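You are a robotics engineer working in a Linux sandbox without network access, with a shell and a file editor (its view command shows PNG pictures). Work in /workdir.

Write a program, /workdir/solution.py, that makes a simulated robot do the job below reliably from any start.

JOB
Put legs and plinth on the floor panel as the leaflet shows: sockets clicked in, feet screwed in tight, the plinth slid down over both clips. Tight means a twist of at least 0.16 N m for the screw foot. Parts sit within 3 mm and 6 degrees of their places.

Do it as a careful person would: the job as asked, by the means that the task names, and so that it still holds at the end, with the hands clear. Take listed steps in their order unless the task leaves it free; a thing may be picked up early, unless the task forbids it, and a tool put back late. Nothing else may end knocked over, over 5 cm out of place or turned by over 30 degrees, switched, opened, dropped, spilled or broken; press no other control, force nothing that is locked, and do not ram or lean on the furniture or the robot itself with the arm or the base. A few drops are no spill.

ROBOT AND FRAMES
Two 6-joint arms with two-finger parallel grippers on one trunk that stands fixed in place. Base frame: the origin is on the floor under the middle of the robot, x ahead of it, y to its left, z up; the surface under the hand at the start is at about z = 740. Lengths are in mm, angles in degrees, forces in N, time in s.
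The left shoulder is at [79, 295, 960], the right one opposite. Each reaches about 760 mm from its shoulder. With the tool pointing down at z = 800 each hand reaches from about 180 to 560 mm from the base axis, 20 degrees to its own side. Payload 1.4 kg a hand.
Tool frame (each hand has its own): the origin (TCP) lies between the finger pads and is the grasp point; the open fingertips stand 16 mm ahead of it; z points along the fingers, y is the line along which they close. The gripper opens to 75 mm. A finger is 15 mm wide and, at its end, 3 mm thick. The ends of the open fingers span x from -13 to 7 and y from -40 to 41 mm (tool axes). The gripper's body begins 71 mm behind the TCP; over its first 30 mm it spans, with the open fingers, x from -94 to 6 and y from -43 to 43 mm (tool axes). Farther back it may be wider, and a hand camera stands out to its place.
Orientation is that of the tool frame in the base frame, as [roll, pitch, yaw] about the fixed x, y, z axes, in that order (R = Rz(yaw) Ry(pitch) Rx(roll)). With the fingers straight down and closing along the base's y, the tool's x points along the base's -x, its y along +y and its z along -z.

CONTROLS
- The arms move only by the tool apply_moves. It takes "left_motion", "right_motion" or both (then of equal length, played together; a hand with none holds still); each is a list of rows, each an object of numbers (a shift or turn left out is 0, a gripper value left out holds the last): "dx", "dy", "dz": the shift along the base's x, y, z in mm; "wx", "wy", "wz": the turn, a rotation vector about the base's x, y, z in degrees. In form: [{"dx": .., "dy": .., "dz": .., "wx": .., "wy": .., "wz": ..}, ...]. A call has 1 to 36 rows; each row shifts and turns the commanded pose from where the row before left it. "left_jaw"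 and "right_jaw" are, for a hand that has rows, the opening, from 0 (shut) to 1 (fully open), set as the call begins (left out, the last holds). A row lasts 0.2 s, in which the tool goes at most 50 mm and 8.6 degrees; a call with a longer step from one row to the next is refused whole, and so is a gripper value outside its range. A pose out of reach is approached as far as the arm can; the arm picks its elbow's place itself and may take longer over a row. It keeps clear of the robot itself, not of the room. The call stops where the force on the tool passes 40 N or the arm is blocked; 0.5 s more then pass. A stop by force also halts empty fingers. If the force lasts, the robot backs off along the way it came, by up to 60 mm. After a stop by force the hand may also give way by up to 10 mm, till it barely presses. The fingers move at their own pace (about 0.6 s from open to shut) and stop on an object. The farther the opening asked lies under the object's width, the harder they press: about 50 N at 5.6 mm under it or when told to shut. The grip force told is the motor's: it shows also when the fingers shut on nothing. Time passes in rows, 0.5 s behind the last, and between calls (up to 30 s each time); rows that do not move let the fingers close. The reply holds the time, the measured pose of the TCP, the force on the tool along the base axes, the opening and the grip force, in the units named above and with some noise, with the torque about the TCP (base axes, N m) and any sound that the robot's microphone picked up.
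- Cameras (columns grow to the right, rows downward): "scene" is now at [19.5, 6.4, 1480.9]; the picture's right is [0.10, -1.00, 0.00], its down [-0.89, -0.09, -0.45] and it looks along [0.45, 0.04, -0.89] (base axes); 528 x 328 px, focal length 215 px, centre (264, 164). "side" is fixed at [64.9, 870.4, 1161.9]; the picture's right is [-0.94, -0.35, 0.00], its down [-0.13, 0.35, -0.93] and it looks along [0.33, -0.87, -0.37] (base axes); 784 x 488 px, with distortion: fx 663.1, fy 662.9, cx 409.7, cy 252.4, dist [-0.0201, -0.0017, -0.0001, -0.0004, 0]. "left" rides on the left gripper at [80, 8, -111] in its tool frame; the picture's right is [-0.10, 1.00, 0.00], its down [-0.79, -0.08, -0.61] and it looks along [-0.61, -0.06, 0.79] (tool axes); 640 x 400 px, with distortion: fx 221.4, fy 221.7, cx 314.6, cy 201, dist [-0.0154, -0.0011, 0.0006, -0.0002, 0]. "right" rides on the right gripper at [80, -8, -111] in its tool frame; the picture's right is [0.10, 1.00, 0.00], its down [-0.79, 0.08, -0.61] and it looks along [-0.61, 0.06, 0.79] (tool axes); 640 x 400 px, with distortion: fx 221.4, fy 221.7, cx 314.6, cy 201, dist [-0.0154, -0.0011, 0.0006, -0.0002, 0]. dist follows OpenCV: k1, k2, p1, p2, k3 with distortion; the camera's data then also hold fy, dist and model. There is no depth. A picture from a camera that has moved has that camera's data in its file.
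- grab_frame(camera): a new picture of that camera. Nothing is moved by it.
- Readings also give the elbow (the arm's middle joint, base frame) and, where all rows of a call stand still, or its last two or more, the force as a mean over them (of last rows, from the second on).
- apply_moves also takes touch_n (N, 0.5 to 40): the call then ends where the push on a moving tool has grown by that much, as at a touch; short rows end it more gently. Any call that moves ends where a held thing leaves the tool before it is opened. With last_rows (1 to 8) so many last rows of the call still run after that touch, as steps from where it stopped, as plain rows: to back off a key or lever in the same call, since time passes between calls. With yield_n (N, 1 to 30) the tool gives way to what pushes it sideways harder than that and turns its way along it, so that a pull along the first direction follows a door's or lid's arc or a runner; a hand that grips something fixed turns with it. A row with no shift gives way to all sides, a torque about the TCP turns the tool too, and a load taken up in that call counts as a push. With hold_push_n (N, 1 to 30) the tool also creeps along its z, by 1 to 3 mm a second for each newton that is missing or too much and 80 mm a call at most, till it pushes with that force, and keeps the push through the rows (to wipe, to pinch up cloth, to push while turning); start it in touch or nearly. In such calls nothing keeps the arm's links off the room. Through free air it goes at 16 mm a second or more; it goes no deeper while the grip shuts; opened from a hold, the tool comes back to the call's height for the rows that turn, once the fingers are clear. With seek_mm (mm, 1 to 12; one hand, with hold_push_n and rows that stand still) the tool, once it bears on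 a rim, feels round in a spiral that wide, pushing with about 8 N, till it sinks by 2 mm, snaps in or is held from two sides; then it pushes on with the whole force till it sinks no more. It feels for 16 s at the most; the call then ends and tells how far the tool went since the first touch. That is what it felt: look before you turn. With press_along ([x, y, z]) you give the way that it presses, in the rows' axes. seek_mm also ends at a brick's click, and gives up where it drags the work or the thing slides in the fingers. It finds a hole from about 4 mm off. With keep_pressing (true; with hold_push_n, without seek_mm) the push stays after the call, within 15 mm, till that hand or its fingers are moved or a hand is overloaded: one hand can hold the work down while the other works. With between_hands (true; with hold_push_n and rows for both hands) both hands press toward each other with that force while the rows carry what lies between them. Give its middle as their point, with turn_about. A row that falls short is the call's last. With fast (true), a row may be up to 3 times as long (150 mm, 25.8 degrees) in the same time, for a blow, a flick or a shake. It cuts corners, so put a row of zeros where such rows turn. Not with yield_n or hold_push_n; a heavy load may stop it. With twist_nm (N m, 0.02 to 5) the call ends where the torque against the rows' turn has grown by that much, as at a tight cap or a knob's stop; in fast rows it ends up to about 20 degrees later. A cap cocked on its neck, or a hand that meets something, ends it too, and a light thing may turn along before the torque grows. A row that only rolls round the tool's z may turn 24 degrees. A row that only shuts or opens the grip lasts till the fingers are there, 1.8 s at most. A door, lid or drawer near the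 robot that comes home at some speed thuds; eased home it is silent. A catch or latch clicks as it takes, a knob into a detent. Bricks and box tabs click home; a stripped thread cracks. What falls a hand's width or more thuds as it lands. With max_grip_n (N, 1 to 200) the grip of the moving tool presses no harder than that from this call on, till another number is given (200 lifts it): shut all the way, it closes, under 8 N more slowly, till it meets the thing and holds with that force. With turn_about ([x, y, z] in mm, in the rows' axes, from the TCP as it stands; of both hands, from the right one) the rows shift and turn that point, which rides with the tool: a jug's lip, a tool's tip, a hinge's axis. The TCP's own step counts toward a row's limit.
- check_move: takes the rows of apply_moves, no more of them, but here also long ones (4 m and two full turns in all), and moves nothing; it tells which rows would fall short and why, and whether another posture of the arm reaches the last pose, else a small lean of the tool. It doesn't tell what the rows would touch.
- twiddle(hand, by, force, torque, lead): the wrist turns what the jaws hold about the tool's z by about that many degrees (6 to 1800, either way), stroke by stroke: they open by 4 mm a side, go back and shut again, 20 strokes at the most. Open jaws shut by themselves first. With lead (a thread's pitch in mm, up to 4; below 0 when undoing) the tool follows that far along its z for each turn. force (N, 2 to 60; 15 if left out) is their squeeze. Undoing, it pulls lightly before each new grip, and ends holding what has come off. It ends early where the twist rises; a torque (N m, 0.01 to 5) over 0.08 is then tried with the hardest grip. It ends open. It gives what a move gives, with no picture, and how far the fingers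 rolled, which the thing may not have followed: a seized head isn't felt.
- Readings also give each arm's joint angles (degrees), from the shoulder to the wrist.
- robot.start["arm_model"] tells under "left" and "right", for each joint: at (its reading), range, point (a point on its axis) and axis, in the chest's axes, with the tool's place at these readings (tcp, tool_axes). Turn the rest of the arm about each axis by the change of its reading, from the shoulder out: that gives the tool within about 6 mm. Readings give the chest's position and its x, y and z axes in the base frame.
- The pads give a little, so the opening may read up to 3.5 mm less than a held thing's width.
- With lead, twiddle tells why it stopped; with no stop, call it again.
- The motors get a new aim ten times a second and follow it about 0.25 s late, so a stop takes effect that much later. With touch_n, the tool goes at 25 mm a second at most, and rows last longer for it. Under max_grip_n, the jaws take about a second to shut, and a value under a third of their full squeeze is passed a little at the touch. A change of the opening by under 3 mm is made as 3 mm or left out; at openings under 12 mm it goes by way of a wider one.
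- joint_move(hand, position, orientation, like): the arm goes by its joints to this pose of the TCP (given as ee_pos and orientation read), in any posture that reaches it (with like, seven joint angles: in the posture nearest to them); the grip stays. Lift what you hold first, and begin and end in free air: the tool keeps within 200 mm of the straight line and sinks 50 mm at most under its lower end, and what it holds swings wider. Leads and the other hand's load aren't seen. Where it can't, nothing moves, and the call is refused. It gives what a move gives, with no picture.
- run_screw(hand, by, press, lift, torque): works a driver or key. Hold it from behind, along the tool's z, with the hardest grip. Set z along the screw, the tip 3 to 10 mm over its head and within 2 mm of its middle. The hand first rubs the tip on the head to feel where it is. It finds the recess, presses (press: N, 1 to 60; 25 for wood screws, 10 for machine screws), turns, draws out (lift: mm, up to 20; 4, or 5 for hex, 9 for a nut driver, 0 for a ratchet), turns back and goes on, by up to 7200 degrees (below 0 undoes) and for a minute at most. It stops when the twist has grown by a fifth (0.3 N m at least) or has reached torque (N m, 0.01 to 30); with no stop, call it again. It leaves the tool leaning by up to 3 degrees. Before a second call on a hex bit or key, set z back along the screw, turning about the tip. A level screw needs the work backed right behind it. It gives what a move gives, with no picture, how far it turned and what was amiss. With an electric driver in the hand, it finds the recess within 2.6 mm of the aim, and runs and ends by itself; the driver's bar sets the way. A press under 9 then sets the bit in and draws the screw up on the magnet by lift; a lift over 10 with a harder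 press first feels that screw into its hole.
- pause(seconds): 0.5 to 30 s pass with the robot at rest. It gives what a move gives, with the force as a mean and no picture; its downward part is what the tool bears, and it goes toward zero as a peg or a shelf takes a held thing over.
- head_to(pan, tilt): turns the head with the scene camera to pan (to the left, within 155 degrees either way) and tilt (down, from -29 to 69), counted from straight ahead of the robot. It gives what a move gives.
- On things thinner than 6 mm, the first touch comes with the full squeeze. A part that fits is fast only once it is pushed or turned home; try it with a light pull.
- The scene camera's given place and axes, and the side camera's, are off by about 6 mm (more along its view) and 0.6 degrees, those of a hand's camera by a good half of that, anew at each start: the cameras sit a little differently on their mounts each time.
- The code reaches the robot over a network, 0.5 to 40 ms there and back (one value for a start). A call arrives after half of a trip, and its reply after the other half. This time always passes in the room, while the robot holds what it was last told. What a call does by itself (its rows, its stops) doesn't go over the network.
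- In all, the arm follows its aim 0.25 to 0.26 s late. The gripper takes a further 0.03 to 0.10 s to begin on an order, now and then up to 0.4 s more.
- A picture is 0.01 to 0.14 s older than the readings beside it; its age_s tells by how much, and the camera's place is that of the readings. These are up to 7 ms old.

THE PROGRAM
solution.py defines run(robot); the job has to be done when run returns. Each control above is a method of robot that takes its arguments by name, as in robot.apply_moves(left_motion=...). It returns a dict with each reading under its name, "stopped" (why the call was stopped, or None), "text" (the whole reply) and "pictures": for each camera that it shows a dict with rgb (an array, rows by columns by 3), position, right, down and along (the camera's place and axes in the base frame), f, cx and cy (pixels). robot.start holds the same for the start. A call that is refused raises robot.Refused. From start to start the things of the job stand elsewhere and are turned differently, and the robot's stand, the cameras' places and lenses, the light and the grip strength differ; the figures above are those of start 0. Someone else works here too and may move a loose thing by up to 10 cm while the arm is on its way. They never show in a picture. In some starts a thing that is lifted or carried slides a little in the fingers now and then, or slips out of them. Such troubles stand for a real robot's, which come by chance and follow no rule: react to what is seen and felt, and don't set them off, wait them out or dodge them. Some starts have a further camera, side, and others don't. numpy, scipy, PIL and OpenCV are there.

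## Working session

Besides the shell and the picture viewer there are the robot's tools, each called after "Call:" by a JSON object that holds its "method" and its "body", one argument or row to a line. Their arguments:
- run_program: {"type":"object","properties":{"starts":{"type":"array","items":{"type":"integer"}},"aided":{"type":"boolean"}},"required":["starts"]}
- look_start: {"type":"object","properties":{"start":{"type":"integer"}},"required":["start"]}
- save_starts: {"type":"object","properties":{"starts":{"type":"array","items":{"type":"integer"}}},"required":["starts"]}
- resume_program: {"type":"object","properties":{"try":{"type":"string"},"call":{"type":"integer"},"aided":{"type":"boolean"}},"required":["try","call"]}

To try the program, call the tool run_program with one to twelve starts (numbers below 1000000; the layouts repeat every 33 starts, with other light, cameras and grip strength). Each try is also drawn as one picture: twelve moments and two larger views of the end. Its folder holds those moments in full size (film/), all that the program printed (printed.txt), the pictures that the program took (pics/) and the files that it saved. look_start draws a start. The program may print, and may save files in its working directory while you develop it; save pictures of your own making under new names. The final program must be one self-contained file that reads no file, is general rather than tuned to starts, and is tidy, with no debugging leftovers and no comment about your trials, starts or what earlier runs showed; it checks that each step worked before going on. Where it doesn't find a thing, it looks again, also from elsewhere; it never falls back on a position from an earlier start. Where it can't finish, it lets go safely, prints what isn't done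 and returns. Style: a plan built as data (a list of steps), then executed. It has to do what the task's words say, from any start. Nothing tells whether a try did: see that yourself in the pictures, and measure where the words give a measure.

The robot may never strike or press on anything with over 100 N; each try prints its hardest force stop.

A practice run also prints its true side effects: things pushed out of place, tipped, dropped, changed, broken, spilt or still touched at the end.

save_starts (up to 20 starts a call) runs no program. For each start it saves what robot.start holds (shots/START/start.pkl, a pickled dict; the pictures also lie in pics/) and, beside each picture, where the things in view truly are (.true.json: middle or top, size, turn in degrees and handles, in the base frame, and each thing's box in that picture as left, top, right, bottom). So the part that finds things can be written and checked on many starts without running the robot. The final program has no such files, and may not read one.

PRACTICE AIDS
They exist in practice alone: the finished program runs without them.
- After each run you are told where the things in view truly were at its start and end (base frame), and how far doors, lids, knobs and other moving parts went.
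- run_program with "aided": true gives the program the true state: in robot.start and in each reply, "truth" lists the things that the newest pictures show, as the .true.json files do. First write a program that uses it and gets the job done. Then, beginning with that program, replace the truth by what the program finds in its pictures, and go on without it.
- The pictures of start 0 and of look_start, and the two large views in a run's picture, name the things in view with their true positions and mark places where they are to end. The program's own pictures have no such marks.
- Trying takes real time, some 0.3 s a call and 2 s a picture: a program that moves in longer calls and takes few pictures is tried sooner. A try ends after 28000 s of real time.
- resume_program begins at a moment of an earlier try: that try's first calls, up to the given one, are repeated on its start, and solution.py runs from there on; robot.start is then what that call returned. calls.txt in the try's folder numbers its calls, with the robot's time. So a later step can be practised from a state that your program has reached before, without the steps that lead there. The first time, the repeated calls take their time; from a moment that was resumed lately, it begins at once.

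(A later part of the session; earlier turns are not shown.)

```bash
cd /workdir && cat src/30_vision.py src/40_arm.py
```

```text
# ---------------------------------------------------------------- vision

VIEW_SLACK = 1.0  # px by which pictures from different postures are likely to disagree
CHANCE_SUPPORT = 0.25


def sample(image, pixels):
    """Bilinear values of an image at an array of pixel places."""
    flat = pixels.reshape(-1, 2).astype(np.float32)
    count = len(flat)
    flat = np.resize(flat, (count // 1024 + 1, 1024, 2))
    values = cv2.remap(image, flat, None, cv2.INTER_LINEAR, borderMode=cv2.BORDER_REPLICATE)
    return values.reshape(-1, *image.shape[2:])[:count].reshape(*pixels.shape[:-1], *image.shape[2:])


class View:
    """One picture with its camera, and the things that stand in the way of its view."""

    def __init__(self, picture):
        self.image = cv2.GaussianBlur(picture["rgb"].astype(np.float32), (0, 0), 0.6)
        self.focal = np.array([picture["f"], picture.get("fy", picture["f"])])
        self.centre = np.array([picture["cx"], picture["cy"]])
        self.radial = np.array(picture.get("dist", (0, 0)))[:2]
        self.skew = np.array(picture.get("dist", (0, 0, 0, 0)))[2:4]
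        left, _, right = np.linalg.svd(np.array([picture[k] for k in ("right", "down", "along")]).T)
        self.stated = pose(picture["position"], left @ right)
        self.camera = self.stated
        self.covers = []

    def project(self, points):
        local = (points - self.camera[:3, 3]) @ self.camera[:3, :3]
        flat = np.clip(local[..., :2] / np.maximum(local[..., 2:], 1.0), -3, 3)
        square = (flat ** 2).sum(-1, keepdims=True)
        bent = flat * (1 + self.radial[0] * square + self.radial[1] * square ** 2)
        bent += 2 * flat * (flat @ self.skew[::-1])[..., None] + square * self.skew[::-1]
        return bent * self.focal + self.centre

    def inside(self, pixels, border=3):
        size = np.array(self.image.shape[1::-1])
        return ((pixels > border) & (pixels < size - 1 - border)).all(-1)

    def hidden(self, points, others=()):
        hidden = np.zeros(len(points), bool)
        for shape, place in [*self.covers, *others]:
            back = inverse(place)
            hidden |= shape.hides(carry(back, points), carry(back, self.camera[:3, 3]), 1.0)
        return hidden

    def open_edges(self, shape, place, others=()):
        """Indices of the shape's edge points that this picture should show."""
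        chosen = shape.edges_from(carry(inverse(place), self.camera[:3, 3]))
        points = carry(place, shape.points[chosen])
        shown = self.inside(self.project(points))
        return chosen[shown][~self.hidden(points[shown], others)]

    def match_edges(self, shape, place, chosen, reach, shift):
        """For edge points, drawn with a shift (px): the offset to the picture's nearest edge, its strength (0 to 1),
        how the offset changes with a step of the pose and with the shift, and the points' weights."""
        points = carry(place, shape.points[chosen])
        pixels = self.project(points)
        along = self.project(points + shape.tangents[chosen] @ place[:3, :3].T) - pixels
        weights = np.minimum(1, np.linalg.norm(along, axis=1) * shape.lengths[chosen] / 3)
        along = unit(along)
        across = along[:, ::-1] * (1, -1)
        offsets = np.arange(-reach - 1, reach + 1.1, 0.5)
        grid = (pixels + shift)[:, None] + offsets[:, None] * across[:, None]
        profile = sum(sample(self.image, grid + s * along[:, None]) for s in (-1.5, 0, 1.5)) / 3
        slope = np.linalg.norm(profile[:, 2:] - profile[:, :-2], axis=2)
        level = profile[:, 1:-1].mean(2)
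        slope, left, right, offsets = slope[:, 1:-1], slope[:, :-2], slope[:, 2:], offsets[2:-2]
        strength = slope ** 2 / (slope ** 2 + (3 + 0.07 * level[:, 1:-1]) ** 2)
        strength *= (slope >= left) & (slope > right)
        best = (np.arange(len(points)), (strength * np.exp(-0.7 * (offsets / reach) ** 2)).argmax(1))
        bend = np.maximum(2 * slope[best] - left[best] - right[best], 1e-3)
        found = offsets[best[1]] + np.clip(0.25 * (right[best] - left[best]) / bend, -0.25, 0.25)
        push = np.stack([((self.project(points + axis) - pixels) * across).sum(1) for axis in np.eye(3)], 1)
        jacobian = np.c_[push, np.radians(np.cross(points - place[:3, 3], push))]
        return found, strength[best], jacobian, across, weights


@dataclass
class Fit:
    """support: the share of the edges in view that are matched; seen: how many these are."""

    place: np.ndarray
    support: float
    information: np.ndarray
    seen: float

    def evidence(self, usual):
        """The support, where edges that are hidden, of the usual amount, count as chance matches."""
        return CHANCE_SUPPORT + (self.support - CHANCE_SUPPORT) * min(self.seen / usual, 1.3)


def doubt(slack, frame=np.eye(4), lever=(0, 0, 0)):
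    """Covariance of a pose that is off by so many mm and degrees (two numbers or six) in a frame's axes.

    lever: from the point that it turns about to its origin."""
    axes = np.kron(np.eye(2), frame[:3, :3])
    axes[:3, 3:] = np.radians(np.cross(frame[:3, :3].T, lever)).T
    return axes * np.repeat(slack, 6 // len(slack)) ** 2.0 @ axes.T


def fit_edges(shape, start, views, slack=(10, 10), reaches=(6, 5, 4, 3, 2, 2), others=(), anchor=None, edges=None):
    """Move a shape till its edges lie on those in the pictures.

    slack: how far it is likely to lie from anchor or start (see doubt), or a covariance."""
    anchor = start if anchor is None else anchor
    prior = np.eye(6 + 2 * len(views)) / (VIEW_SLACK if len(views) > 1 else 0.01) ** 2
    prior[:6, :6] = np.linalg.inv(slack if np.ndim(slack) == 2 else doubt(slack))
    place, shifts = start, np.zeros((len(views), 2))
    for index, reach in enumerate(reaches):
        if index % 3 == 0:
            shown = edges or [view.open_edges(shape, place, others) for view in views]
        matches = [view.match_edges(shape, place, some, reach, shift)
                   for view, some, shift in zip(views, shown, shifts) if len(some)]
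        if not matches:
            return Fit(start, 0.0, np.zeros((6, 6)), 0.0)
        found, strength, jacobian, across, weights = (np.concatenate(m) for m in zip(*matches))
        owners = np.repeat(np.eye(len(views)), [len(some) for some in shown], axis=0)
        jacobian = np.c_[jacobian, (owners[..., None] * across[:, None]).reshape(len(found), -1)]
        step, pull = np.zeros(len(prior)), prior @ np.r_[step_to(place, anchor), -shifts.ravel()]
        for scale in (0.5, 0.3, 0.2):
            miss = (found - jacobian @ step) / (scale * reach)
            trust = weights * strength / (1 + miss ** 2) ** 1.5
            information = jacobian.T * trust @ jacobian
            step = np.linalg.solve(information + prior, jacobian.T @ (trust * found) + pull)
        place, shifts = nudged(place, step[:6]), shifts + step[6:].reshape(-1, 2)
    support = weights @ (strength * np.exp(-((found - jacobian @ step) / 0.8) ** 2)) / weights.sum()
    return Fit(place, support, information[:6, :6], weights.sum())


def locate(shape, guess, views, covariance, others=(), tries=30):
    """The best of many fits that start from all about a guess."""
    weight = np.linalg.inv(covariance)
    edges = [view.open_edges(shape, guess, others) for view in views]
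    steps = np.random.default_rng(0).multivariate_normal(np.zeros(6), covariance, tries)
    fits = [fit_edges(shape, start, views, covariance, (5, 4, 3, 2), anchor=guess, edges=edges)
            for start in [guess, *nudged(guess, steps)]]
    usual = max(fits[0].seen, 30)

    def merit(fit):
        step = step_to(guess, fit.place)
        return fit.evidence(usual) - 0.004 * step @ weight @ step

    fits = sorted(fits, key=merit)[-3:]
    return max((fit_edges(shape, f.place, views, covariance, (3, 2, 2, 2), others, guess) for f in fits), key=merit)


def scatter_search(score, start, covariance, count=400, rounds=4, keep=5):
    """Poses about start that score best, by ever narrower random draws about the best so far."""
    random = np.random.default_rng(0)
    steps = np.zeros((1, 6))
    for level in range(rounds):
        draws = random.multivariate_normal(np.zeros(6), covariance * 0.25 ** level, count)
        steps = np.r_[steps, steps[np.arange(count) % len(steps)] + draws]
        steps = steps[np.argsort(-score(nudged(start, steps)))[:max(keep, count // 12 // 2 ** level)]]
    return nudged(start, steps[:keep])
# ---------------------------------------------------------------- moving an arm

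FULL_OPENING = 75.0
ROW_KEYS = ("dx", "dy", "dz", "wx", "wy", "wz")


class Setback(Exception):
    """Something didn't go as planned; another look and another go may mend it."""


class Flaw(Setback):
    """A part is seen to sit wrongly; all else is as it was."""


class Stopped(Setback):
    """The robot ended a move early."""


def rows_needed(a, b, mm, degrees):
    step = step_to(a, b)
    return max(1, math.ceil(np.linalg.norm(step[:3]) / mm), math.ceil(np.linalg.norm(step[3:]) / degrees))


def between(a, b, count):
    """Poses on the straight way from a (left out) to b."""
    return nudged(a, np.outer(np.arange(1, count + 1) / count, step_to(a, b)))


def eased(start, path):
    """The path with a gentle start and end, and a moment at rest."""
    path = np.r_[[start], path]
    count = len(path) - 1
    times = [0.3, *np.arange(0.9, count - 0.9), count - 0.55, count - 0.15, count, count]
    return np.array([np.interp(times, range(count + 1), column) for column in path.T]).T


class Arm:
    """One arm. joints is where it has got to, aim where it was last told to go."""

    def __init__(self, robot, name, side):
        self.robot, self.name, self.side, self.sounds = robot, name, side, []
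        self.note(robot.start)
        stated_camera = View(robot.start["pictures"][name]).stated
        self.build = Build(side, inverse(read_pose(side, self.joints)) @ stated_camera)
        self.aim, self.astray = self.joints, False  # astray: since a stop, the aim is only roughly known
        self.white = None  # the panel's colour in its camera

    def note(self, reply):
        def value(key):
            return np.array(reply[f"{self.name}_{key}"], float)

        axes = Rotation.from_euler("xyz", value("orientation"), True).as_matrix()
        self.joints = read_joints(self.side, pose(value("ee_pos"), axes))
        self.opening, self.force, self.torque = float(value("opening")), value("force"), value("torque")
        self.sounds += [reply["heard"]] if reply.get("heard") else []
        self.reply = reply

    @property
    def tool(self):
        return self.build.tool(self.joints)

    @property
    def aimed(self):
        return self.build.tool(self.aim)

    def distance_to(self, tool):
        return np.linalg.norm(tool[:3, 3] - self.tool[:3, 3])

    def play(self, path, opening=None, **options):
        """Send the aim through a list of joint readings, one to a row."""
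        if joint_room(np.array(path)).min() < -12:
            raise Setback(f"the {self.name} arm can't reach that far")
        if opening is not None:
            options[f"{self.name}_jaw"] = float(np.clip(opening / FULL_OPENING, 0, 1))
        for first in range(0, len(path), 36):
            piece = np.clip(path[first:first + 36], JOINT_LOW - 0.5, JOINT_HIGH + 0.5)
            poses = read_pose(self.side, np.r_[[self.aim], piece])
            rows = []
            for a, b in zip(poses, poses[1:]):
                count = rows_needed(a, b, *np.multiply((48, 8.3), 3 if options.get("fast") else 1))
                rows += [dict(zip(ROW_KEYS, (step_to(a, b) / count).round(4).tolist()))] * count
            for start in range(0, len(rows), 36):
                self.note(self.robot.apply_moves(**{f"{self.name}_motion": rows[start:start + 36]}, **options))
                if self.reply["stopped"] or "out of reach" in self.reply["text"]:
                    self.aim, self.astray = self.joints, True
                    raise Stopped(f"the {self.name} arm was stopped: {self.reply['stopped'] or 'out of reach'}")
            self.aim = piece[-1]

    def renew_aim(self):
        """In free air, give the robot the aim as a pose, not as a step."""
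        tool = read_pose(self.side, self.aim)
        angles = Rotation.from_matrix(tool[:3, :3]).as_euler("xyz", True)
        with contextlib.suppress(self.robot.Refused):
            self.note(self.robot.joint_move(hand=self.name, position=tool[:3, 3].tolist(), orientation=angles.tolist(),
                                            like=np.insert(self.aim, 2, 0).tolist()))
            self.astray = bool(self.reply["stopped"])

    def straight(self, goal, mm=25, degrees=6):
        """The path on which the aim goes straight to a tool pose."""
        return self.build.joints(between(self.aimed, goal, rows_needed(self.aimed, goal, mm, degrees)))

    def line(self, goal, mm=25, degrees=6, **options):
        self.play(eased(self.aim, self.straight(goal, mm, degrees)), **options)

    def settle(self, goal, tolerance=1.0, tries=3):
        """In free air, take out what sag and friction have left between the tool and its goal."""
        for _ in range(tries):
            if np.linalg.norm(step_to(self.tool, goal) * (1, 1, 0.5, 1, 1, 1)) < tolerance:
                break
            self.play([self.aim + self.build.joints(goal) - self.joints])

    def relax(self):
        """Take all push off the tool."""
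        self.play(np.linspace(self.aim, self.joints, 2 + int(np.abs(self.aim - self.joints).max() / 2.5))[1:])
        self.play([self.joints])

    def set_fingers(self, opening, **options):
        self.play([self.aim], opening, **options)

    def look(self):
        view = View(self.robot.grab_frame(camera=self.name)["pictures"][self.name])
        view.joints = read_joints(self.side, view.stated @ inverse(self.build.stated_mount))
        view.arm, view.opening = self, self.opening
        self.joints = view.joints
        return self.place_camera(view)

    def place_camera(self, view):
        view.camera = self.build.camera(view.joints)
        view.tool = self.build.tool(view.joints)
        view.covers = [(hand_shape(round(view.opening)), view.tool)]
        return view
```

```bash
cd /workdir && cat src/45_room.py src/50_calibration.py
```

```text
# ---------------------------------------------------------------- keeping clear

FAR = 40.0
BASE_PLATE = Shape([box((-200, 160), (-445, 445), (600, 882))], spacing=500)
LEAFLET = Shape([np.r_[box((-12, 200), (-227, 227), (0,)), box((153, 200), (-227, 227), (270,))]], spacing=500)
TRAY_CLUTTER_Z = 766.0


@functools.cache
def hand_points(opening):
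    """Points on the fingertips, and on the rest of the hand."""
    tips = np.concatenate(both_fingers(surface_points(FINGER_TIP, 7), opening))
    finger = np.r_[surface_points(FINGER, 14), surface_points(FINGER_BACK, 16)]
    rest = [*both_fingers(finger[finger[:, 2] < -12], opening),
            surface_points(PALM, 26), surface_points(CAMERA_STALK, 22)]
    return tips, np.concatenate(rest)


def gaps(points, obstacles):
    """For each cloud of points (n x m x 3), how near it comes to the obstacles."""
    flat = points.reshape(-1, 3)
    least = np.full(len(flat), FAR * 2)
    for shape, place in obstacles:
        corners = carry(place, shape.corners)
        near = np.arange(len(flat))
        for axis in (2, 0, 1):
            values = flat[near, axis]
            near = near[(values > corners[:, axis].min() - FAR * 2) & (values < corners[:, axis].max() + FAR * 2)]
        for first in range(0, len(near), 5000):
            some = near[first:first + 5000]
            least[some] = np.minimum(least[some], shape.distance(carry(inverse(place), flat[some])))
    return least.reshape(points.shape[:-1]).min(-1)


def clearance(arm, joints, opening, obstacles):
    """How far the fingertips, and how far hand and forearm, keep from table and obstacles."""
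    tools, places = arm.build.links(joints)
    _, elbow, knuckle, wrist = places.swapaxes(0, 1)
    tips, rest = (carry(tools, points) for points in hand_points(round(opening)))
    links = np.stack([wrist, wrist + 45 * tools[:, :3, 2], knuckle, (2 * knuckle + elbow) / 3], 1)
    tip_gap = np.minimum(gaps(tips, obstacles), tips[..., 2].min(1) - TABLE_Z + 2)
    over_tray = rest[..., 2].min(1) - TRAY_Z
    rest_gap = np.minimum(gaps(rest, obstacles), np.maximum(over_tray - 8.5, over_tray / 3))
    link_gap = np.minimum(gaps(links, obstacles), links[..., 2].min(1) - TRAY_CLUTTER_Z) - 42
    return np.minimum(tip_gap, FAR), np.minimum(np.minimum(rest_gap, link_gap), FAR - 5)


def lifted(arm, joints, level):
    """Joints that bring the tool up to a level: straight up while it reaches, then by the shoulder."""
    tool = arm.build.tool(joints)
    rise = max(0.0, level - tool[2, 3])
    for share in (1, 0.75, 0.5, 0.25, 0):
        result = arm.build.joints(raised(tool, rise * share))
        if joint_room(result) > 2:
            break
    lever = np.hypot(tool[0, 3] - 80, tool[1, 3] - 300 * arm.side)
    return result - np.degrees(rise * (1 - share) / lever) * np.eye(6)[1]


def joint_path(arm, stops, mm=36, degrees=7):
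    """Rows from one set of joint readings to the next, in none of which the tool goes farther than that."""
    path = []
    for a, b in zip(stops, stops[1:]):
        poses = arm.build.tool(np.linspace(a, b, 7))
        steps = np.array([step_to(p, q) for p, q in zip(poses, poses[1:])])
        count = 6 * (np.linalg.norm(steps.reshape(-1, 2, 3), axis=2) / (mm, degrees)).max()
        path += list(np.linspace(a, b, math.ceil(count) + 1)[1:])
    return np.array(path or [stops[-1]])


def route(arm, goal, obstacles, opening, load=None, margin=18):
    """A path of joint readings to the goal, as low as it can go clear of everything."""
    options = []
    for level in (0, 830, 860, 890, 920, 950, 980, 1020):
        stops = [arm.aim, lifted(arm, arm.aim, level), lifted(arm, goal, level), goal]
        path = np.r_[[arm.aim], joint_path(arm, stops, 14, 4)]
        room = np.minimum(*clearance(arm, path, opening, obstacles))
        if load is not None:
            points = carry(arm.build.tool(path), load)
            room = np.minimum(room, np.minimum(gaps(points, obstacles), points[..., 2].min(1) - TRAY_CLUTTER_Z))
        places = arm.build.tool(path)[:, :3, 3]
        aside = np.linalg.norm(places[:, None, :2] - places[[0, -1], :2], axis=2)
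        wanted = np.minimum(margin, (room[[0, -1]] - 2 + 0.3 * aside).min(1))
        options.append(((room - wanted).min(), level, stops))
        if options[-1][0] >= 0:
            break
    return eased(arm.aim, joint_path(arm, max(options)[2]))


def travel(arm, goal, obstacles, opening=FULL_OPENING):
    """Take an empty hand to the goal's joint readings."""
    arm.play(route(arm, goal, obstacles, max(opening, arm.opening)), opening)
    if arm.astray:
        arm.renew_aim()


def body_of(arm):
    """An arm as obstacles to the other."""
    tools, places = arm.build.links(arm.joints)
    cube = box(*[(-36, 36)] * 3)
    limbs = [np.r_[cube + a, cube + b] for a, b in itertools.pairwise([*places[0, 1:], carry(tools[0], (-44, 0, -120))])]
    return [(hand_shape(round(arm.opening)), tools[0]), (Shape([CAMERA_STALK], spacing=500), tools[0]),
            (Shape(limbs, spacing=500), pose())]


def viewpoints(arm, marks, obstacles, count, facing=UP, pool=0.25, seed=0, screens=()):
    """Postures from which the hand's camera sees marks on a face well. Of the best share, the most unlike."""
    x, y, _ = marks.mean(0)
    low, high = (max(235, x - 300), y - 300, 890, -80, -20, -35), (max(300, x + 40), y + 300, 1000, 80, 45, 35)
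    draws = np.random.default_rng(seed).uniform(low, high, (4000, 6))
    joints = arm.build.joints(np.array([shifted(pointing(*d[3:]), d[:3]) for d in draws if d[1] * arm.side > -100]))
    joints = joints[(joint_room(joints) > 6) & (joints[:, 1] > -28)]  # folded up further, it is in its own way
    joints = joints[np.minimum(*clearance(arm, joints, FULL_OPENING, obstacles)) >= 30]
    merits = []
    for tool in arm.build.tool(joints):
        camera = tool @ arm.build.mount
        local = carry(inverse(camera), marks)
        shown = (np.abs(local[:, :2]) < local[:, 2:] * (1.25, 0.8)).all(1)
        shown &= ~hand_shape(75).hides(carry(inverse(tool), marks), arm.build.mount[:3, 3], 3)
        for shape, place in screens:
            shown &= ~shape.hides(carry(inverse(place), marks), carry(inverse(place), camera[:3, 3]), 3)
        merits.append(shown @ ((camera[:3, 3] - marks) @ facing / np.linalg.norm(local, axis=1) ** 1.3))
    joints = joints[np.argsort(merits)[::-1][:max(10, int(len(joints) * pool))]]
    chosen = list(joints[:1])
    while 0 < len(chosen) < count:
        chosen.append(joints[np.linalg.norm(joints[:, None] - chosen, axis=2).min(1).argmax()])
    ordered = [arm.aim]
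    while chosen:
        ordered.append(chosen.pop(int(np.linalg.norm(chosen - ordered[-1], axis=1).argmin())))
    return ordered[1:]
# ---------------------------------------------------------------- the panel as a yardstick


def outline_of(*corners):
    """Points along the sides of a rectangle, and the directions that lead out of it there."""
    a, b = np.array(corners, float), np.roll(corners, 1, axis=0)
    points = np.concatenate([a + (b - a) * share for share in np.linspace(0.05, 0.95, 9)])
    return points, np.tile(unit((a + b) / 2 - a.mean(0)), (9, 1))


PANEL_OUTLINE = outline_of((149.5, 149.5, 0), (-149.5, 149.5, 0), (-149.5, -149.5, 0), (149.5, -149.5, 0))
LEAFLET_OUTLINE = outline_of((0, 215, 0), (0, -215, 0), (165, -215, 262), (165, 215, 262))
PANEL_MARKS = np.r_[HOLES, PANEL_OUTLINE[0].reshape(9, 4, 3)[::2].reshape(-1, 3)]


def brightness(view, points):
    """Logarithm of the blue value, in which the white panel stands out most from wood."""
    pixels = view.project(points)
    return np.where(view.inside(pixels), np.log(sample(view.image, pixels)[..., 2] + 5), np.nan)


def outline_score(view, places, outline=PANEL_OUTLINE):
    """For many poses of a white board: how much paler the picture is just inside the outline than outside."""
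    border, outward = outline
    outside = brightness(view, carry(places, border + 20 * outward))
    score = 0
    for inset in (4, 14):
        contrast = brightness(view, carry(places, border - inset * outward)) - outside
        score = score + np.nan_to_num(np.clip(contrast, -0.1, 0.2)).mean(-1) / 0.4
    return score


def level_poses(xs, ys, z, yaws):
    spots = box(xs, ys, (z,))
    return np.concatenate([shifted(np.tile(yawed(yaw), (len(spots), 1, 1)), spots) for yaw in yaws])


def hole_score(view, places):
    """For one or many panel poses: how dark the picture is where they have the holes."""
    around = brightness(view, carry(places, (HOLES[:, None] + ring(11, 0, 6)).reshape(-1, 3)))
    around = np.sort(around.reshape(*around.shape[:-1], len(HOLES), 6))[..., 1]
    return np.nan_to_num(np.clip(around - brightness(view, carry(places, HOLES)), 0, 0.4)).mean(-1) / 0.4


def find_panel(view):
    """The panel's pose in the head camera's picture, but for quarter turns."""
    places = level_poses(range(260, 700, 10), range(-260, 270, 10), PANEL_Z, range(-45, 45, 5))
    scores = outline_score(view, places)
    fits = [fit_edges(PANEL, places[k], [view], (10, 10, 0.1, 0.1, 0.1, 5), (3, 3, 2)) for k in np.argsort(-scores)[:5]]
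    best = max(fits, key=lambda fit: fit.support)
    return best.place if scores.max() > 0.45 and best.support > 0.25 else None


def find_leaflet(view, panel):
    """The pose of the leaflet, which stands behind the panel, in the head camera's picture."""
    x, y, _ = panel[:3, 3]
    places = level_poses(x + np.arange(190, 500, 8), y + np.arange(-260, 261, 8), TABLE_Z, range(-30, 31, 3))
    scores = outline_score(view, places, LEAFLET_OUTLINE)
    return places[scores.argmax()] if scores.max() > 0.3 else None


def see_panel(shape, panel, views, others):
    """The panel's pose as pictures have it, if it lies about where it was; else None."""
    for spread, tries in ((1, 12), (3, 40)):
        fit = locate(shape, panel, views, doubt((3 * spread, 3 * spread, 2, 0.4, 0.4, spread)), others, tries)
        if fit.support > 0.55:
            break
    return fit.place if fit.support > 0.42 and fit.seen > 20 else None


def seek_panel(shape, panel, views):
    """The panel's pose after it has been moved by a hand's width or two."""
    steps = box(range(-130, 131, 10), range(-130, 131, 10), range(-36, 37, 4))
    places = nudged(panel, np.insert(steps, [2, 2, 2], 0, axis=1))
    return see_panel(shape, places[sum(outline_score(view, places) for view in views).argmax()], views, [])


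class Calibration:
    """Finds both arms' errors, and the panel's place, from hand pictures of the panel."""

    def __init__(self, arms, panel):
        self.arms, self.first_panel, self.sightings = arms, panel, []
        self.spread = np.r_[Build.SPREAD, Build.SPREAD, 8, 8, 2]
        self.values = np.zeros(len(self.spread))
        self.covariance = np.diag(self.spread ** 2)
        self.random = np.random.default_rng(0)

    def unpack(self, values):
        x, y, yaw = values[-3:]
        builds = {arm: arm.build.with_errors(errors) for arm, errors in zip(self.arms, np.split(values[:-3], 2))}
        return builds, nudged(self.first_panel, np.array([x, y, 0, 0, 0, yaw]))

    @property
    def panel(self):
        return self.unpack(self.values)[1]

    def sight(self, view):
        """Fit the panel in a hand picture, from wherever the errors not yet known may have put it."""
        draws = map(self.unpack, self.random.multivariate_normal(self.values, self.covariance, 60))
        steps = [step_to(self.panel, view.camera @ inverse(builds[view.arm].camera(view.joints)) @ panel)
                 for builds, panel in draws]
        covariance = 2 * np.cov(np.transpose(steps)) + np.diag([3, 3, 3, 0.5, 0.5, 0.5]) ** 2
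        options = []
        for quarter in map(yawed, range(0, 360, 360 if self.sightings else 90)):
            starts = scatter_search(lambda places: outline_score(view, places) + hole_score(view, places),
                                    self.panel @ quarter, covariance, 800)
            for start in starts[::2]:
                fit = fit_edges(PANEL, start, [view], (20, 6), (6, 4, 3, 2, 2, 2))
                options.append((fit.support + hole_score(view, fit.place), len(options), fit, quarter))
        merit, _, fit, quarter = max(options)
        if fit.support < 0.5 or fit.seen < 80 or merit < (0.9 if self.sightings else 1.3):
            return None
        self.first_panel = self.first_panel @ quarter
        return fit

    def add(self, view):
        fit = self.sight(view)
        if fit:
            spread = np.linalg.inv(fit.information + 1e-3 * np.eye(6)) + np.diag([0.3] * 3 + [0.08] * 3) ** 2
            self.sightings.append((view, view.camera, fit.place, np.linalg.cholesky(np.linalg.inv(spread)).T))
            self.solve()
        return fit

    def misfit(self, values):
        builds, panel = self.unpack(values)
        misses = [weight @ step_to(place, camera @ inverse(builds[view.arm].camera(view.joints)) @ panel)
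                  for view, camera, place, weight in self.sightings]
        return np.concatenate([*misses, values / self.spread])

    def solve(self):
        result = least_squares(self.misfit, self.values, loss="cauchy", f_scale=3, x_scale=self.spread, max_nfev=8)
        self.values, self.covariance = result.x, np.linalg.inv(result.jac.T @ result.jac)
        for arm, build in self.unpack(self.values)[0].items():
            arm.build = build
```

```bash
cd /workdir && cat src/55_finding.py src/60_grasps.py
```

```text
# ---------------------------------------------------------------- finding loose parts


def soft(value, width):
    return np.clip(0.5 + value / width, 0, 1)


def panel_white(views, panel):
    points = carry(panel, box(range(-120, 121, 20), range(-120, 121, 20), (0,)))
    values = [sample(v.image, v.project(points))[v.inside(v.project(points)) & ~v.hidden(points)] for v in views]
    return np.median(np.concatenate(values), axis=0)


def colour_maps(view):
    """How much each pixel has each kind's colour (0 to 255), and where the hand isn't in the way."""
    if not hasattr(view, "maps"):
        red, green, blue = np.moveaxis(np.log((view.image + 8) / (view.arm.white + 8)), 2, 0)
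        blueness = cv2.GaussianBlur(blue - red, (0, 0), 1.0)
        neutral = soft(blueness + 0.17 - 0.06 * np.minimum(green + 0.8, 0), 0.12) * soft(0.3 - blueness, 0.15)
        free = np.ones(green.shape, np.float32)
        shape, tool = view.covers[0]
        for solid in shape.solids:
            cv2.fillConvexPoly(free, cv2.convexHull(view.project(carry(tool, solid)).round().astype(np.int32)), 0)
        maps = {
            "dark": neutral * soft(-0.85 - green, 0.3),
            "grey": neutral * soft(-0.25 - green, 0.15) * (0.5 + 0.5 * soft(green + 1.2, 0.3)),
            "blue": soft(blueness - 0.1, 0.12) * soft(-0.4 - green, 0.2),
            "orange": soft(red - green - 0.45, 0.15) * soft(-blueness - 0.7, 0.25),
            "free": cv2.erode(free, np.ones((7, 7), np.uint8), borderValue=0),
        }
        view.maps = {name: (255 * values).astype(np.uint8) for name, values in maps.items()}
    return view.maps


def colour_at(view, colour, points):
    """The colour's value at points, and the weight that each value deserves."""
    maps, pixels = colour_maps(view), view.project(points)
    return sample(maps[colour], pixels) / 255, sample(maps["free"], pixels) / 255 * view.inside(pixels)


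def colour_peaks(colour, views, leaflet):
    """Spots over the table that have the colour from all sides, the strongest first."""
    axes = np.arange(180, leaflet[0, 3] + 20, 7), np.arange(-640, 660, 7), np.arange(TABLE_Z + 7, 850, 14)
    points = np.stack(np.meshgrid(*axes, indexing="ij"), -1)
    total, weight = np.zeros(points.shape[:3]), np.full(points.shape[:3], 0.15)
    for view in views:
        value, free = colour_at(view, colour, points)
        sight = points - view.camera[:3, 3]
        free *= (300 / np.linalg.norm(sight, axis=-1)) ** 2
        misled = view.hidden((points + 3 * sight)[value > 0.2], [(LEAFLET, leaflet), (BASE_PLATE, pose())])
        free[value > 0.2] *= np.where(misled, 0.1, 1)
        total, weight = total + value * free, weight + free
    filled = ndimage.gaussian_filter((total / weight) ** 3, (1.3, 1.3, 0.5))
    column = filled.max(2)
    peaks = np.argwhere((column == ndimage.maximum_filter(column, 7)) & (column > 0.1))
    peaks = sorted(map(tuple, peaks), key=lambda peak: -column[peak])
    return [points[peak][filled[peak].argmax()] for peak in peaks]


def best_views(kind, views, point, others=()):
    """The nearest views that show what lies about a point."""
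    reach, count = (90, 9) if kind is PLINTHS else (18, 5)
    around = point + prism(reach, -8, 8, 5)
    merits = [np.mean(colour_at(view, "free", around)[1] * ~view.hidden(around, others)) ** 1.5
              / np.linalg.norm(view.camera[:3, 3] - point) for view in views]
    return [views[k] for k in np.argsort(merits)[::-1][:count] if merits[k] > 0]


def contour_score(kind, places, views, band):
    """For many poses: how well the kind's colour lies just inside the outline and not outside."""
    shape = kind.shape
    points, first, second = (a[::3] for a in (shape.points, shape.first, shape.second))
    total, weight = np.zeros(len(places)), np.full(len(places), 3.0)
    for view in views:
        eyes = carry(inverse(places), [view.camera[:3, 3]])[:, 0]
        facing = [eyes @ normals.T > (points * normals).sum(1) for normals in (first, second)]
        which, edge = np.nonzero(facing[0] ^ facing[1])
        outward = unit(np.cross(points[edge] - eyes[which], shape.tangents[::3][edge]))
        outward *= band * np.sign((outward * (first + second)[edge]).sum(1))[:, None]
        pairs = carry(places[which], np.stack([points[edge] - 0.7 * outward, points[edge] + outward], 1))
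        values, free = colour_at(view, kind.colour, pairs)
        free = free.min(1) * shape.lengths[::3][edge]
        total += np.bincount(which, free * (values[:, 0] - 0.6 * values[:, 1]), len(places))
        weight += np.bincount(which, 0.8 * free + 0.2 * shape.lengths[::3][edge], len(places))
    return total / weight


def lowest(kind, places):
    return carry(places, kind.shape.corners)[..., 2].min(-1)


def resting_poses(kind, spot, count):
    """Random poses in which a part of the kind could rest about a spot."""
    random = np.random.default_rng(0)
    shares, least, greatest = np.array(kind.rests, float).T
    rest = random.choice(len(shares), count, p=shares / shares.sum())
    spin = random.choice((0, 180), count) if kind is PLINTHS else random.uniform(0, 360, count)
    angles = np.c_[random.uniform(0, 360, count), random.uniform(least[rest], greatest[rest]), spin]
    places = np.tile(np.eye(4), (count, 1, 1))
    places[:, :3, :3] = Rotation.from_euler("ZXZ", angles, True).as_matrix()
    reach = np.ptp(kind.shape.corners, axis=0) / 5
    places[:, :3, 3] = spot - places[:, :3, :3] @ kind.middle
    places[:, :3, 3] += (places[:, :3, :3] @ random.normal(0, reach, (count, 3))[..., None])[..., 0]
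    places[:, 2, 3] += random.choice((TABLE_Z, TRAY_Z, TRAY_Z, PANEL_Z), count) - lowest(kind, places)
    return places


def look_alikes(kind, place):
    """Poses of a part that fill about the same room as this one."""
    turns = {SOCKETS: [(0, 0, yaw) for yaw in (45, 90, 135)], TUBES: [(180, 0, 0)],
             CLIPS: [(0, 0, yaw) for yaw in range(30, 360, 30)], FEET: [],
             PLINTHS: [(180, 0, 0), (0, 180, 0), (0, 0, 180)]}[kind]
    centre = pose((0, BOARD / 2 * (kind is PLINTHS), kind.middle[2]))
    return [place, *(place @ centre @ pose(rotation=t) @ inverse(centre) for t in turns)]


def rail_evidence(place, views, others):
    """Above zero if the plinth's dark rails show where this pose has them, below if blue board does."""
    rails = box((-115, -95, 95, 115), (-7,), (27, 36, 45))
    total, weight = 0.0, 2.0
    for view in views:
        frontal = unit(view.camera[:3, 3] - carry(place, rails)) @ -place[:3, 1]
        (on, free), (beside, also_free) = (colour_at(view, "blue", carry(place, points)) for points in
                                           (rails, rails * (0.62, 0, 1)))
        trust = np.maximum(frontal - 0.15, 0) * free * also_free * beside * ~view.hidden(carry(place, rails), others)
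        total, weight = total + trust @ (beside - on - 0.25), weight + trust.sum()
    return total / weight


def tab_evidence(place, views, others):
    """Above zero if a clip's tab shows where this pose has it, below if something else does."""
    tab = np.r_[box((-8, -4, 0, 4, 8), (TAB_END - 1.5,), (3, 7, 11)), box((-1.5, 1.5), (25, 28, 31), (7,))]
    total = 0.0
    for view in views:
        points = carry(place, tab)
        value, free = colour_at(view, "orange", points)
        eye = carry(inverse(place), view.camera[:3, 3])
        apart = ~CLIP_RING.hides(2 * tab - eye, eye, 1.5) & ~view.hidden(points, others)
        total += (free * apart) @ (value - 0.4)
    return total / len(tab) / math.sqrt(len(views))


def likeliest(kind, fits, views, others, favour=0.0):
    """The best of some fits of look-alikes, with a favour to the first."""
    usual = max(30, *(fit.seen for fit in fits))

    def merit(fit):
        value = fit.evidence(usual) + favour * (fit is fits[0])
        if kind is PLINTHS:
            value += rail_evidence(fit.place, views, others) - 0.1 * (fit.place[2, 2] < -0.5)
        return value + (0.5 * tab_evidence(fit.place, views, others) if kind is CLIPS else 0)

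    return max(fits, key=merit)


def fit_near(kind, spot, views, others):
    """The best fit of a part of the kind about a spot, and its merit by edges and colour."""
    views = best_views(kind, views, spot, others)
    size = np.ptp(kind.shape.corners, axis=0).max()
    random = np.random.default_rng(0)
    places = resting_poses(kind, spot, 1200)
    for level, keep in enumerate((40, 20, 10, 6)):
        scores = contour_score(kind, places, views, size / 12 * 0.75 ** level + 1)
        scores -= np.clip(np.abs(lowest(kind, places) - TRAY_Z) - 11, 0, None) / 40
        places = places[np.argsort(-scores)[:keep]]
        if scores.max() < 0.2:
            return places[0], 0.0
        if keep > 6:
            steps = random.normal(0, np.repeat([size / 16 + 1, 700 / size], 3) * 0.55 ** level, (400, 6))
            centred = places[np.arange(400) % keep] @ pose(kind.middle)
            places = np.r_[places, nudged(centred, steps) @ pose(-kind.middle)]

    def merit(fit):
        return fit.support + contour_score(kind, fit.place[None], views, 3)[0] + 0.12 * (kind is PLINTHS)

    def fitted(starts, reaches):
        return [fit_edges(kind.shape, start, views, (8, 12), reaches, others) for start in starts]

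    best = max(fitted(places, (5, 4, 3, 3)), key=merit)
    if kind is PLINTHS:
        best = max(fitted([best.place @ pose((x, 0, 0)) for x in range(-48, 49, 8)], (4, 3, 2)), key=merit)
    best = likeliest(kind, fitted(look_alikes(kind, best.place), (4, 3, 3)), views, others)
    best, = fitted([best.place], (3, 2, 2))
    return best.place, merit(best)


def overlap(kind, place, obstacles):
    """The share of a part's edges that would lie inside other things."""
    points = carry(place, kind.shape.points[::4])
    return np.mean(gaps(points[:, None], obstacles) < 0.5)


def find_parts(wanted, views, panel, leaflet, known):
    """(merit, part) for loose parts apart from the known things, at most so many of each kind as wanted says."""
    known = [(LEAFLET, leaflet), *known]
    found, sure, lacking = [], list(known), dict(wanted)
    for colour in ("dark", "blue", "orange", "grey"):
        kinds = [kind for kind in wanted if kind.colour == colour]
        spots = colour_peaks(colour, views, leaflet) if kinds else ()
        unexplained = (spot for spot in spots if gaps(spot[None, None], sure)[0] > 3)
        for spot in itertools.islice(unexplained, 2 * sum(wanted[kind] for kind in kinds) + 4):
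            fits = [(kind, *fit_near(kind, spot, views, [(PANEL, panel), *sure])) for kind in kinds]
            found += [(merit, Part(kind, place)) for kind, place, merit in fits]
            kind, place, merit = max(fits, key=lambda fit: fit[2])
            if merit > 1.05:
                sure.append((kind.shape, place))
                lacking[kind] -= 1
            if all(lacking[kind] <= 0 for kind in kinds):
                break
    chosen = []
    for merit, part in sorted(found, key=lambda entry: -entry[0]):
        taken = [*known, *((other.kind.shape, other.place) for _, other in chosen)]
        needed = sum(other.kind is part.kind for _, other in chosen) < wanted[part.kind]
        if merit > 0.45 and needed and overlap(part.kind, part.place, taken) < 0.1:
            chosen.append((merit, part))
    return chosen
# ---------------------------------------------------------------- choosing grasps

PICK_LIFT = 35
REGRASP_COST = 6.0


@dataclass(eq=False)
class Grasps:
    """Tool poses in a part's frame, the part's width between the fingers, and what speaks against each."""

    tools: np.ndarray
    widths: np.ndarray
    costs: np.ndarray


@dataclass
class Site:
    """A pose of a part, how far it has to be free to rise from there, and whether it is to be pressed there."""

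    place: np.ndarray
    lift: float = PICK_LIFT
    pressed: bool = False


def opening_for(width):
    return min(FULL_OPENING, width + 20)


def grasps_at(point, width, ahead, yaws, pitches, cost=0.0, corner=0):
    """Grasps that have a point that far ahead of the TCP; leaning, they rise by the fingertip's corner."""
    return [(pose(point + UP * corner * abs(math.sin(math.radians(pitch)))) @ pointing(yaw, pitch) @ pose((0, 0, -ahead)),
             width, cost + min(abs(pitch - 5), 75) / 30) for yaw in yaws for pitch in pitches]


@functools.cache
def grasps_on(kind):
    leans, all_round = range(-30, 71, 5), range(0, 360, 15)
    if kind is SOCKETS:
        entries = grasps_at(UP * (PLATE + 3), 38, 16, range(30, 360, 60), leans, corner=6)
        entries += grasps_at(UP * 18, 38, 10, range(30, 360, 60), range(-90, 121, 10), cost=3)
    elif kind is TUBES:
        entries = grasps_at(UP * 66, 33, 6, all_round, range(-170, 181, 10))
        entries += grasps_at(UP * 36, 33, 6, all_round, range(-165, 181, 15), cost=1)
        entries += grasps_at(UP * 82, 33, 11, all_round, range(40, 71, 5), cost=3)
        entries += grasps_at(UP * 26, 33, 11, all_round, range(110, 141, 5), cost=3)
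    elif kind is CLIPS:
        leans = [*range(-30, 40, 5), *range(40, 53, 2), 55, 60, 65]
        entries = grasps_at(UP * 3, 42, 16, range(0, 360, 10), leans, corner=5)
        entries += grasps_at(np.array([0, 8, 3]), 58, 16, (0, 180), leans, cost=3, corner=5)
    elif kind is FEET:
        entries = grasps_at(UP * (FOOT_HEIGHT - DISC), 54, 16, all_round, leans, corner=5)
        entries += grasps_at(UP * (FOOT_HEIGHT - DISC / 2), 54, 8, all_round, range(-165, 181, 15), cost=3)
    else:
        entries = [entry for x in range(-60, 61, 20) for entry in
                   grasps_at(np.array([x, BOARD / 2, 80]), BOARD, 0, (0, 180), range(-40, 61, 5), cost=abs(x) / 12)]
        entries += [entry for x in (-105, 105) for yaw, sign in ((90, 1), (270, -1)) for entry in
                    grasps_at(np.array([x, -4.5, 36]), 29, 16, (yaw,), sign * np.arange(40, 91, 5), cost=4)]
    tools, widths, costs = map(np.array, zip(*entries))
    free = np.ones(len(tools), bool)
    for width in np.unique(widths):
        for opening in (width + 7, opening_for(width)):
            tips, rest = (gaps(carry(tools, points), [(kind.shape, pose())]) for points in hand_points(round(opening)))
            free &= (widths != width) | ((tips > 0) & (rest > 2))
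    return Grasps(tools[free], widths[free], costs[free])


def hover_of(tools, lift):
    return raised(tools, lift) @ pose((0, 0, -30))


def approach_joints(arm, tools, lift):
    return [arm.build.joints(t) for t in (tools, raised(tools, lift), hover_of(tools, lift))]


def lag_under(arm, joints, point, force):
    """How far the tool trails its aim as it presses down on a point."""
    aim = joints + arm.build.strain(joints, point, -UP * force)
    return np.linalg.norm(arm.build.tool(aim)[:3, 3] - arm.build.tool(joints)[:3, 3]) + 4 * max(0, -joint_room(aim))


def reach_costs(arm, tools, site):
    """How awkward it is for the arm to come down to each of these tool poses (inf: it can't)."""
    costs = np.full(len(tools), np.inf)
    distance = np.hypot(tools[:, 0, 3] - 60, tools[:, 1, 3] - 300 * arm.side)
    some = (tools[:, 2, 2] < 0.1) & (np.abs(tools[:, 2, 1]) < 0.8) & (distance < 780)
    stages = approach_joints(arm, tools[some], site.lift)
    joints, room = stages[0], np.min([joint_room(joints) for joints in stages], axis=0)
    awkward = ((joints[:, 4] - 90) / 60) ** 2 + (joints[:, 5] / 110) ** 2 + 12 / np.maximum(room, 1)
    awkward += np.maximum(50 - joints[:, 2], 0) / 15 + np.maximum(distance[some] - 430, 0) / 60
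    for k in np.flatnonzero((room > 4) & site.pressed):
        awkward[k] += (lag_under(arm, joints[k], site.place[:3, 3], 30) / 90) ** 3
    costs[some] = np.where(room > 4, awkward, np.inf)
    return costs


def crowding(arm, tools, widths, lift, obstacles):
    """What the nearness of other things adds to the cost of each tool pose (inf: the hand would touch)."""
    costs = np.zeros(len(tools))
    for width in np.unique(widths):
        some = widths == width
        stages = approach_joints(arm, tools[some], lift)
        tips, rest = np.min([clearance(arm, stages[0], width, obstacles),
                             *(clearance(arm, joints, opening_for(width), obstacles) for joints in stages)], axis=0)
        costs[some] = np.where((tips > 0.5) & (rest > 1), 6 / np.maximum(tips + 2, 1) + 25 / np.maximum(rest, 1), np.inf)
    return costs


@dataclass
class Move:
    """The first hop of a part's way: who takes it how, and where to. last: that is where it is to end."""

    cost: float
    arm: Arm
    grasp: np.ndarray
    width: float
    goal: np.ndarray
    last: bool


def cheapest_chain(costs, own, ends):
    """Hops (site, grasp, site) from site 0 to one of the sites 1 to ends, by a table of site and grasp costs."""
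    reached, chains = np.r_[0, np.full(len(costs) - 1, np.inf)], [[]] * len(costs)
    best = np.inf, []
    for hop in range(3):
        leaving = reached[:, None] + costs
        origins = leaving.argmin(0)
        arriving = leaving.min(0) + own + REGRASP_COST * (hop > 0) + costs
        chains = [chains[origins[grasp]] + [(origins[grasp], grasp, site)] for site, grasp in enumerate(arriving.argmin(1))]
        reached = arriving.min(1)
        end = 1 + reached[1:ends + 1].argmin()
        if reached[end] < best[0]:
            best = reached[end], chains[end]
        reached[:ends + 1] = np.inf
    return best


def best_move(arms, grasps, sites, ends, obstacles, holder=None):
    """The sites are: where the part is, then so many ends, then where it may be set down between.

    holder: the arm that has the part in the last of the grasps already."""
    size, hope = len(grasps.costs), 1.5  # hope: the crowding that is assumed till it has been worked out
    own = np.tile(grasps.costs, 2)
    costs = hope + np.array([np.concatenate([reach_costs(arm, site.place @ grasps.tools, site) for arm in arms])
                             for site in sites], np.float32)
    known = ~np.isfinite(costs)
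    if holder:
        costs[0], known[0] = np.inf, True
        costs[0, (arms.index(holder) + 1) * size - 1] = 0
    for _ in range(400):
        total, chain = cheapest_chain(costs, own, ends)
        if not chain:
            return None
        if all(known[a, grasp] and known[b, grasp] for a, grasp, b in chain):
            _, grasp, site = chain[0]
            return Move(total, arms[grasp // size], grasps.tools[grasp % size], grasps.widths[grasp % size],
                        sites[site].place, site <= ends)
        for a, grasp, b in chain:
            first = grasp // size * size
            for site in (a, b):
                ranks = np.where(known[site], np.inf, costs[a] + costs[b] + own)[first:first + size]
                some = np.argsort(ranks)[:min(np.isfinite(ranks).sum(), 150 if site == 0 else 30)]
                costs[site, first + some] += crowding(arms[grasp // size], sites[site].place @ grasps.tools[some],
                                                      grasps.widths[some], sites[site].lift, obstacles) - hope
                known[site, first + some] = True
    return None
```

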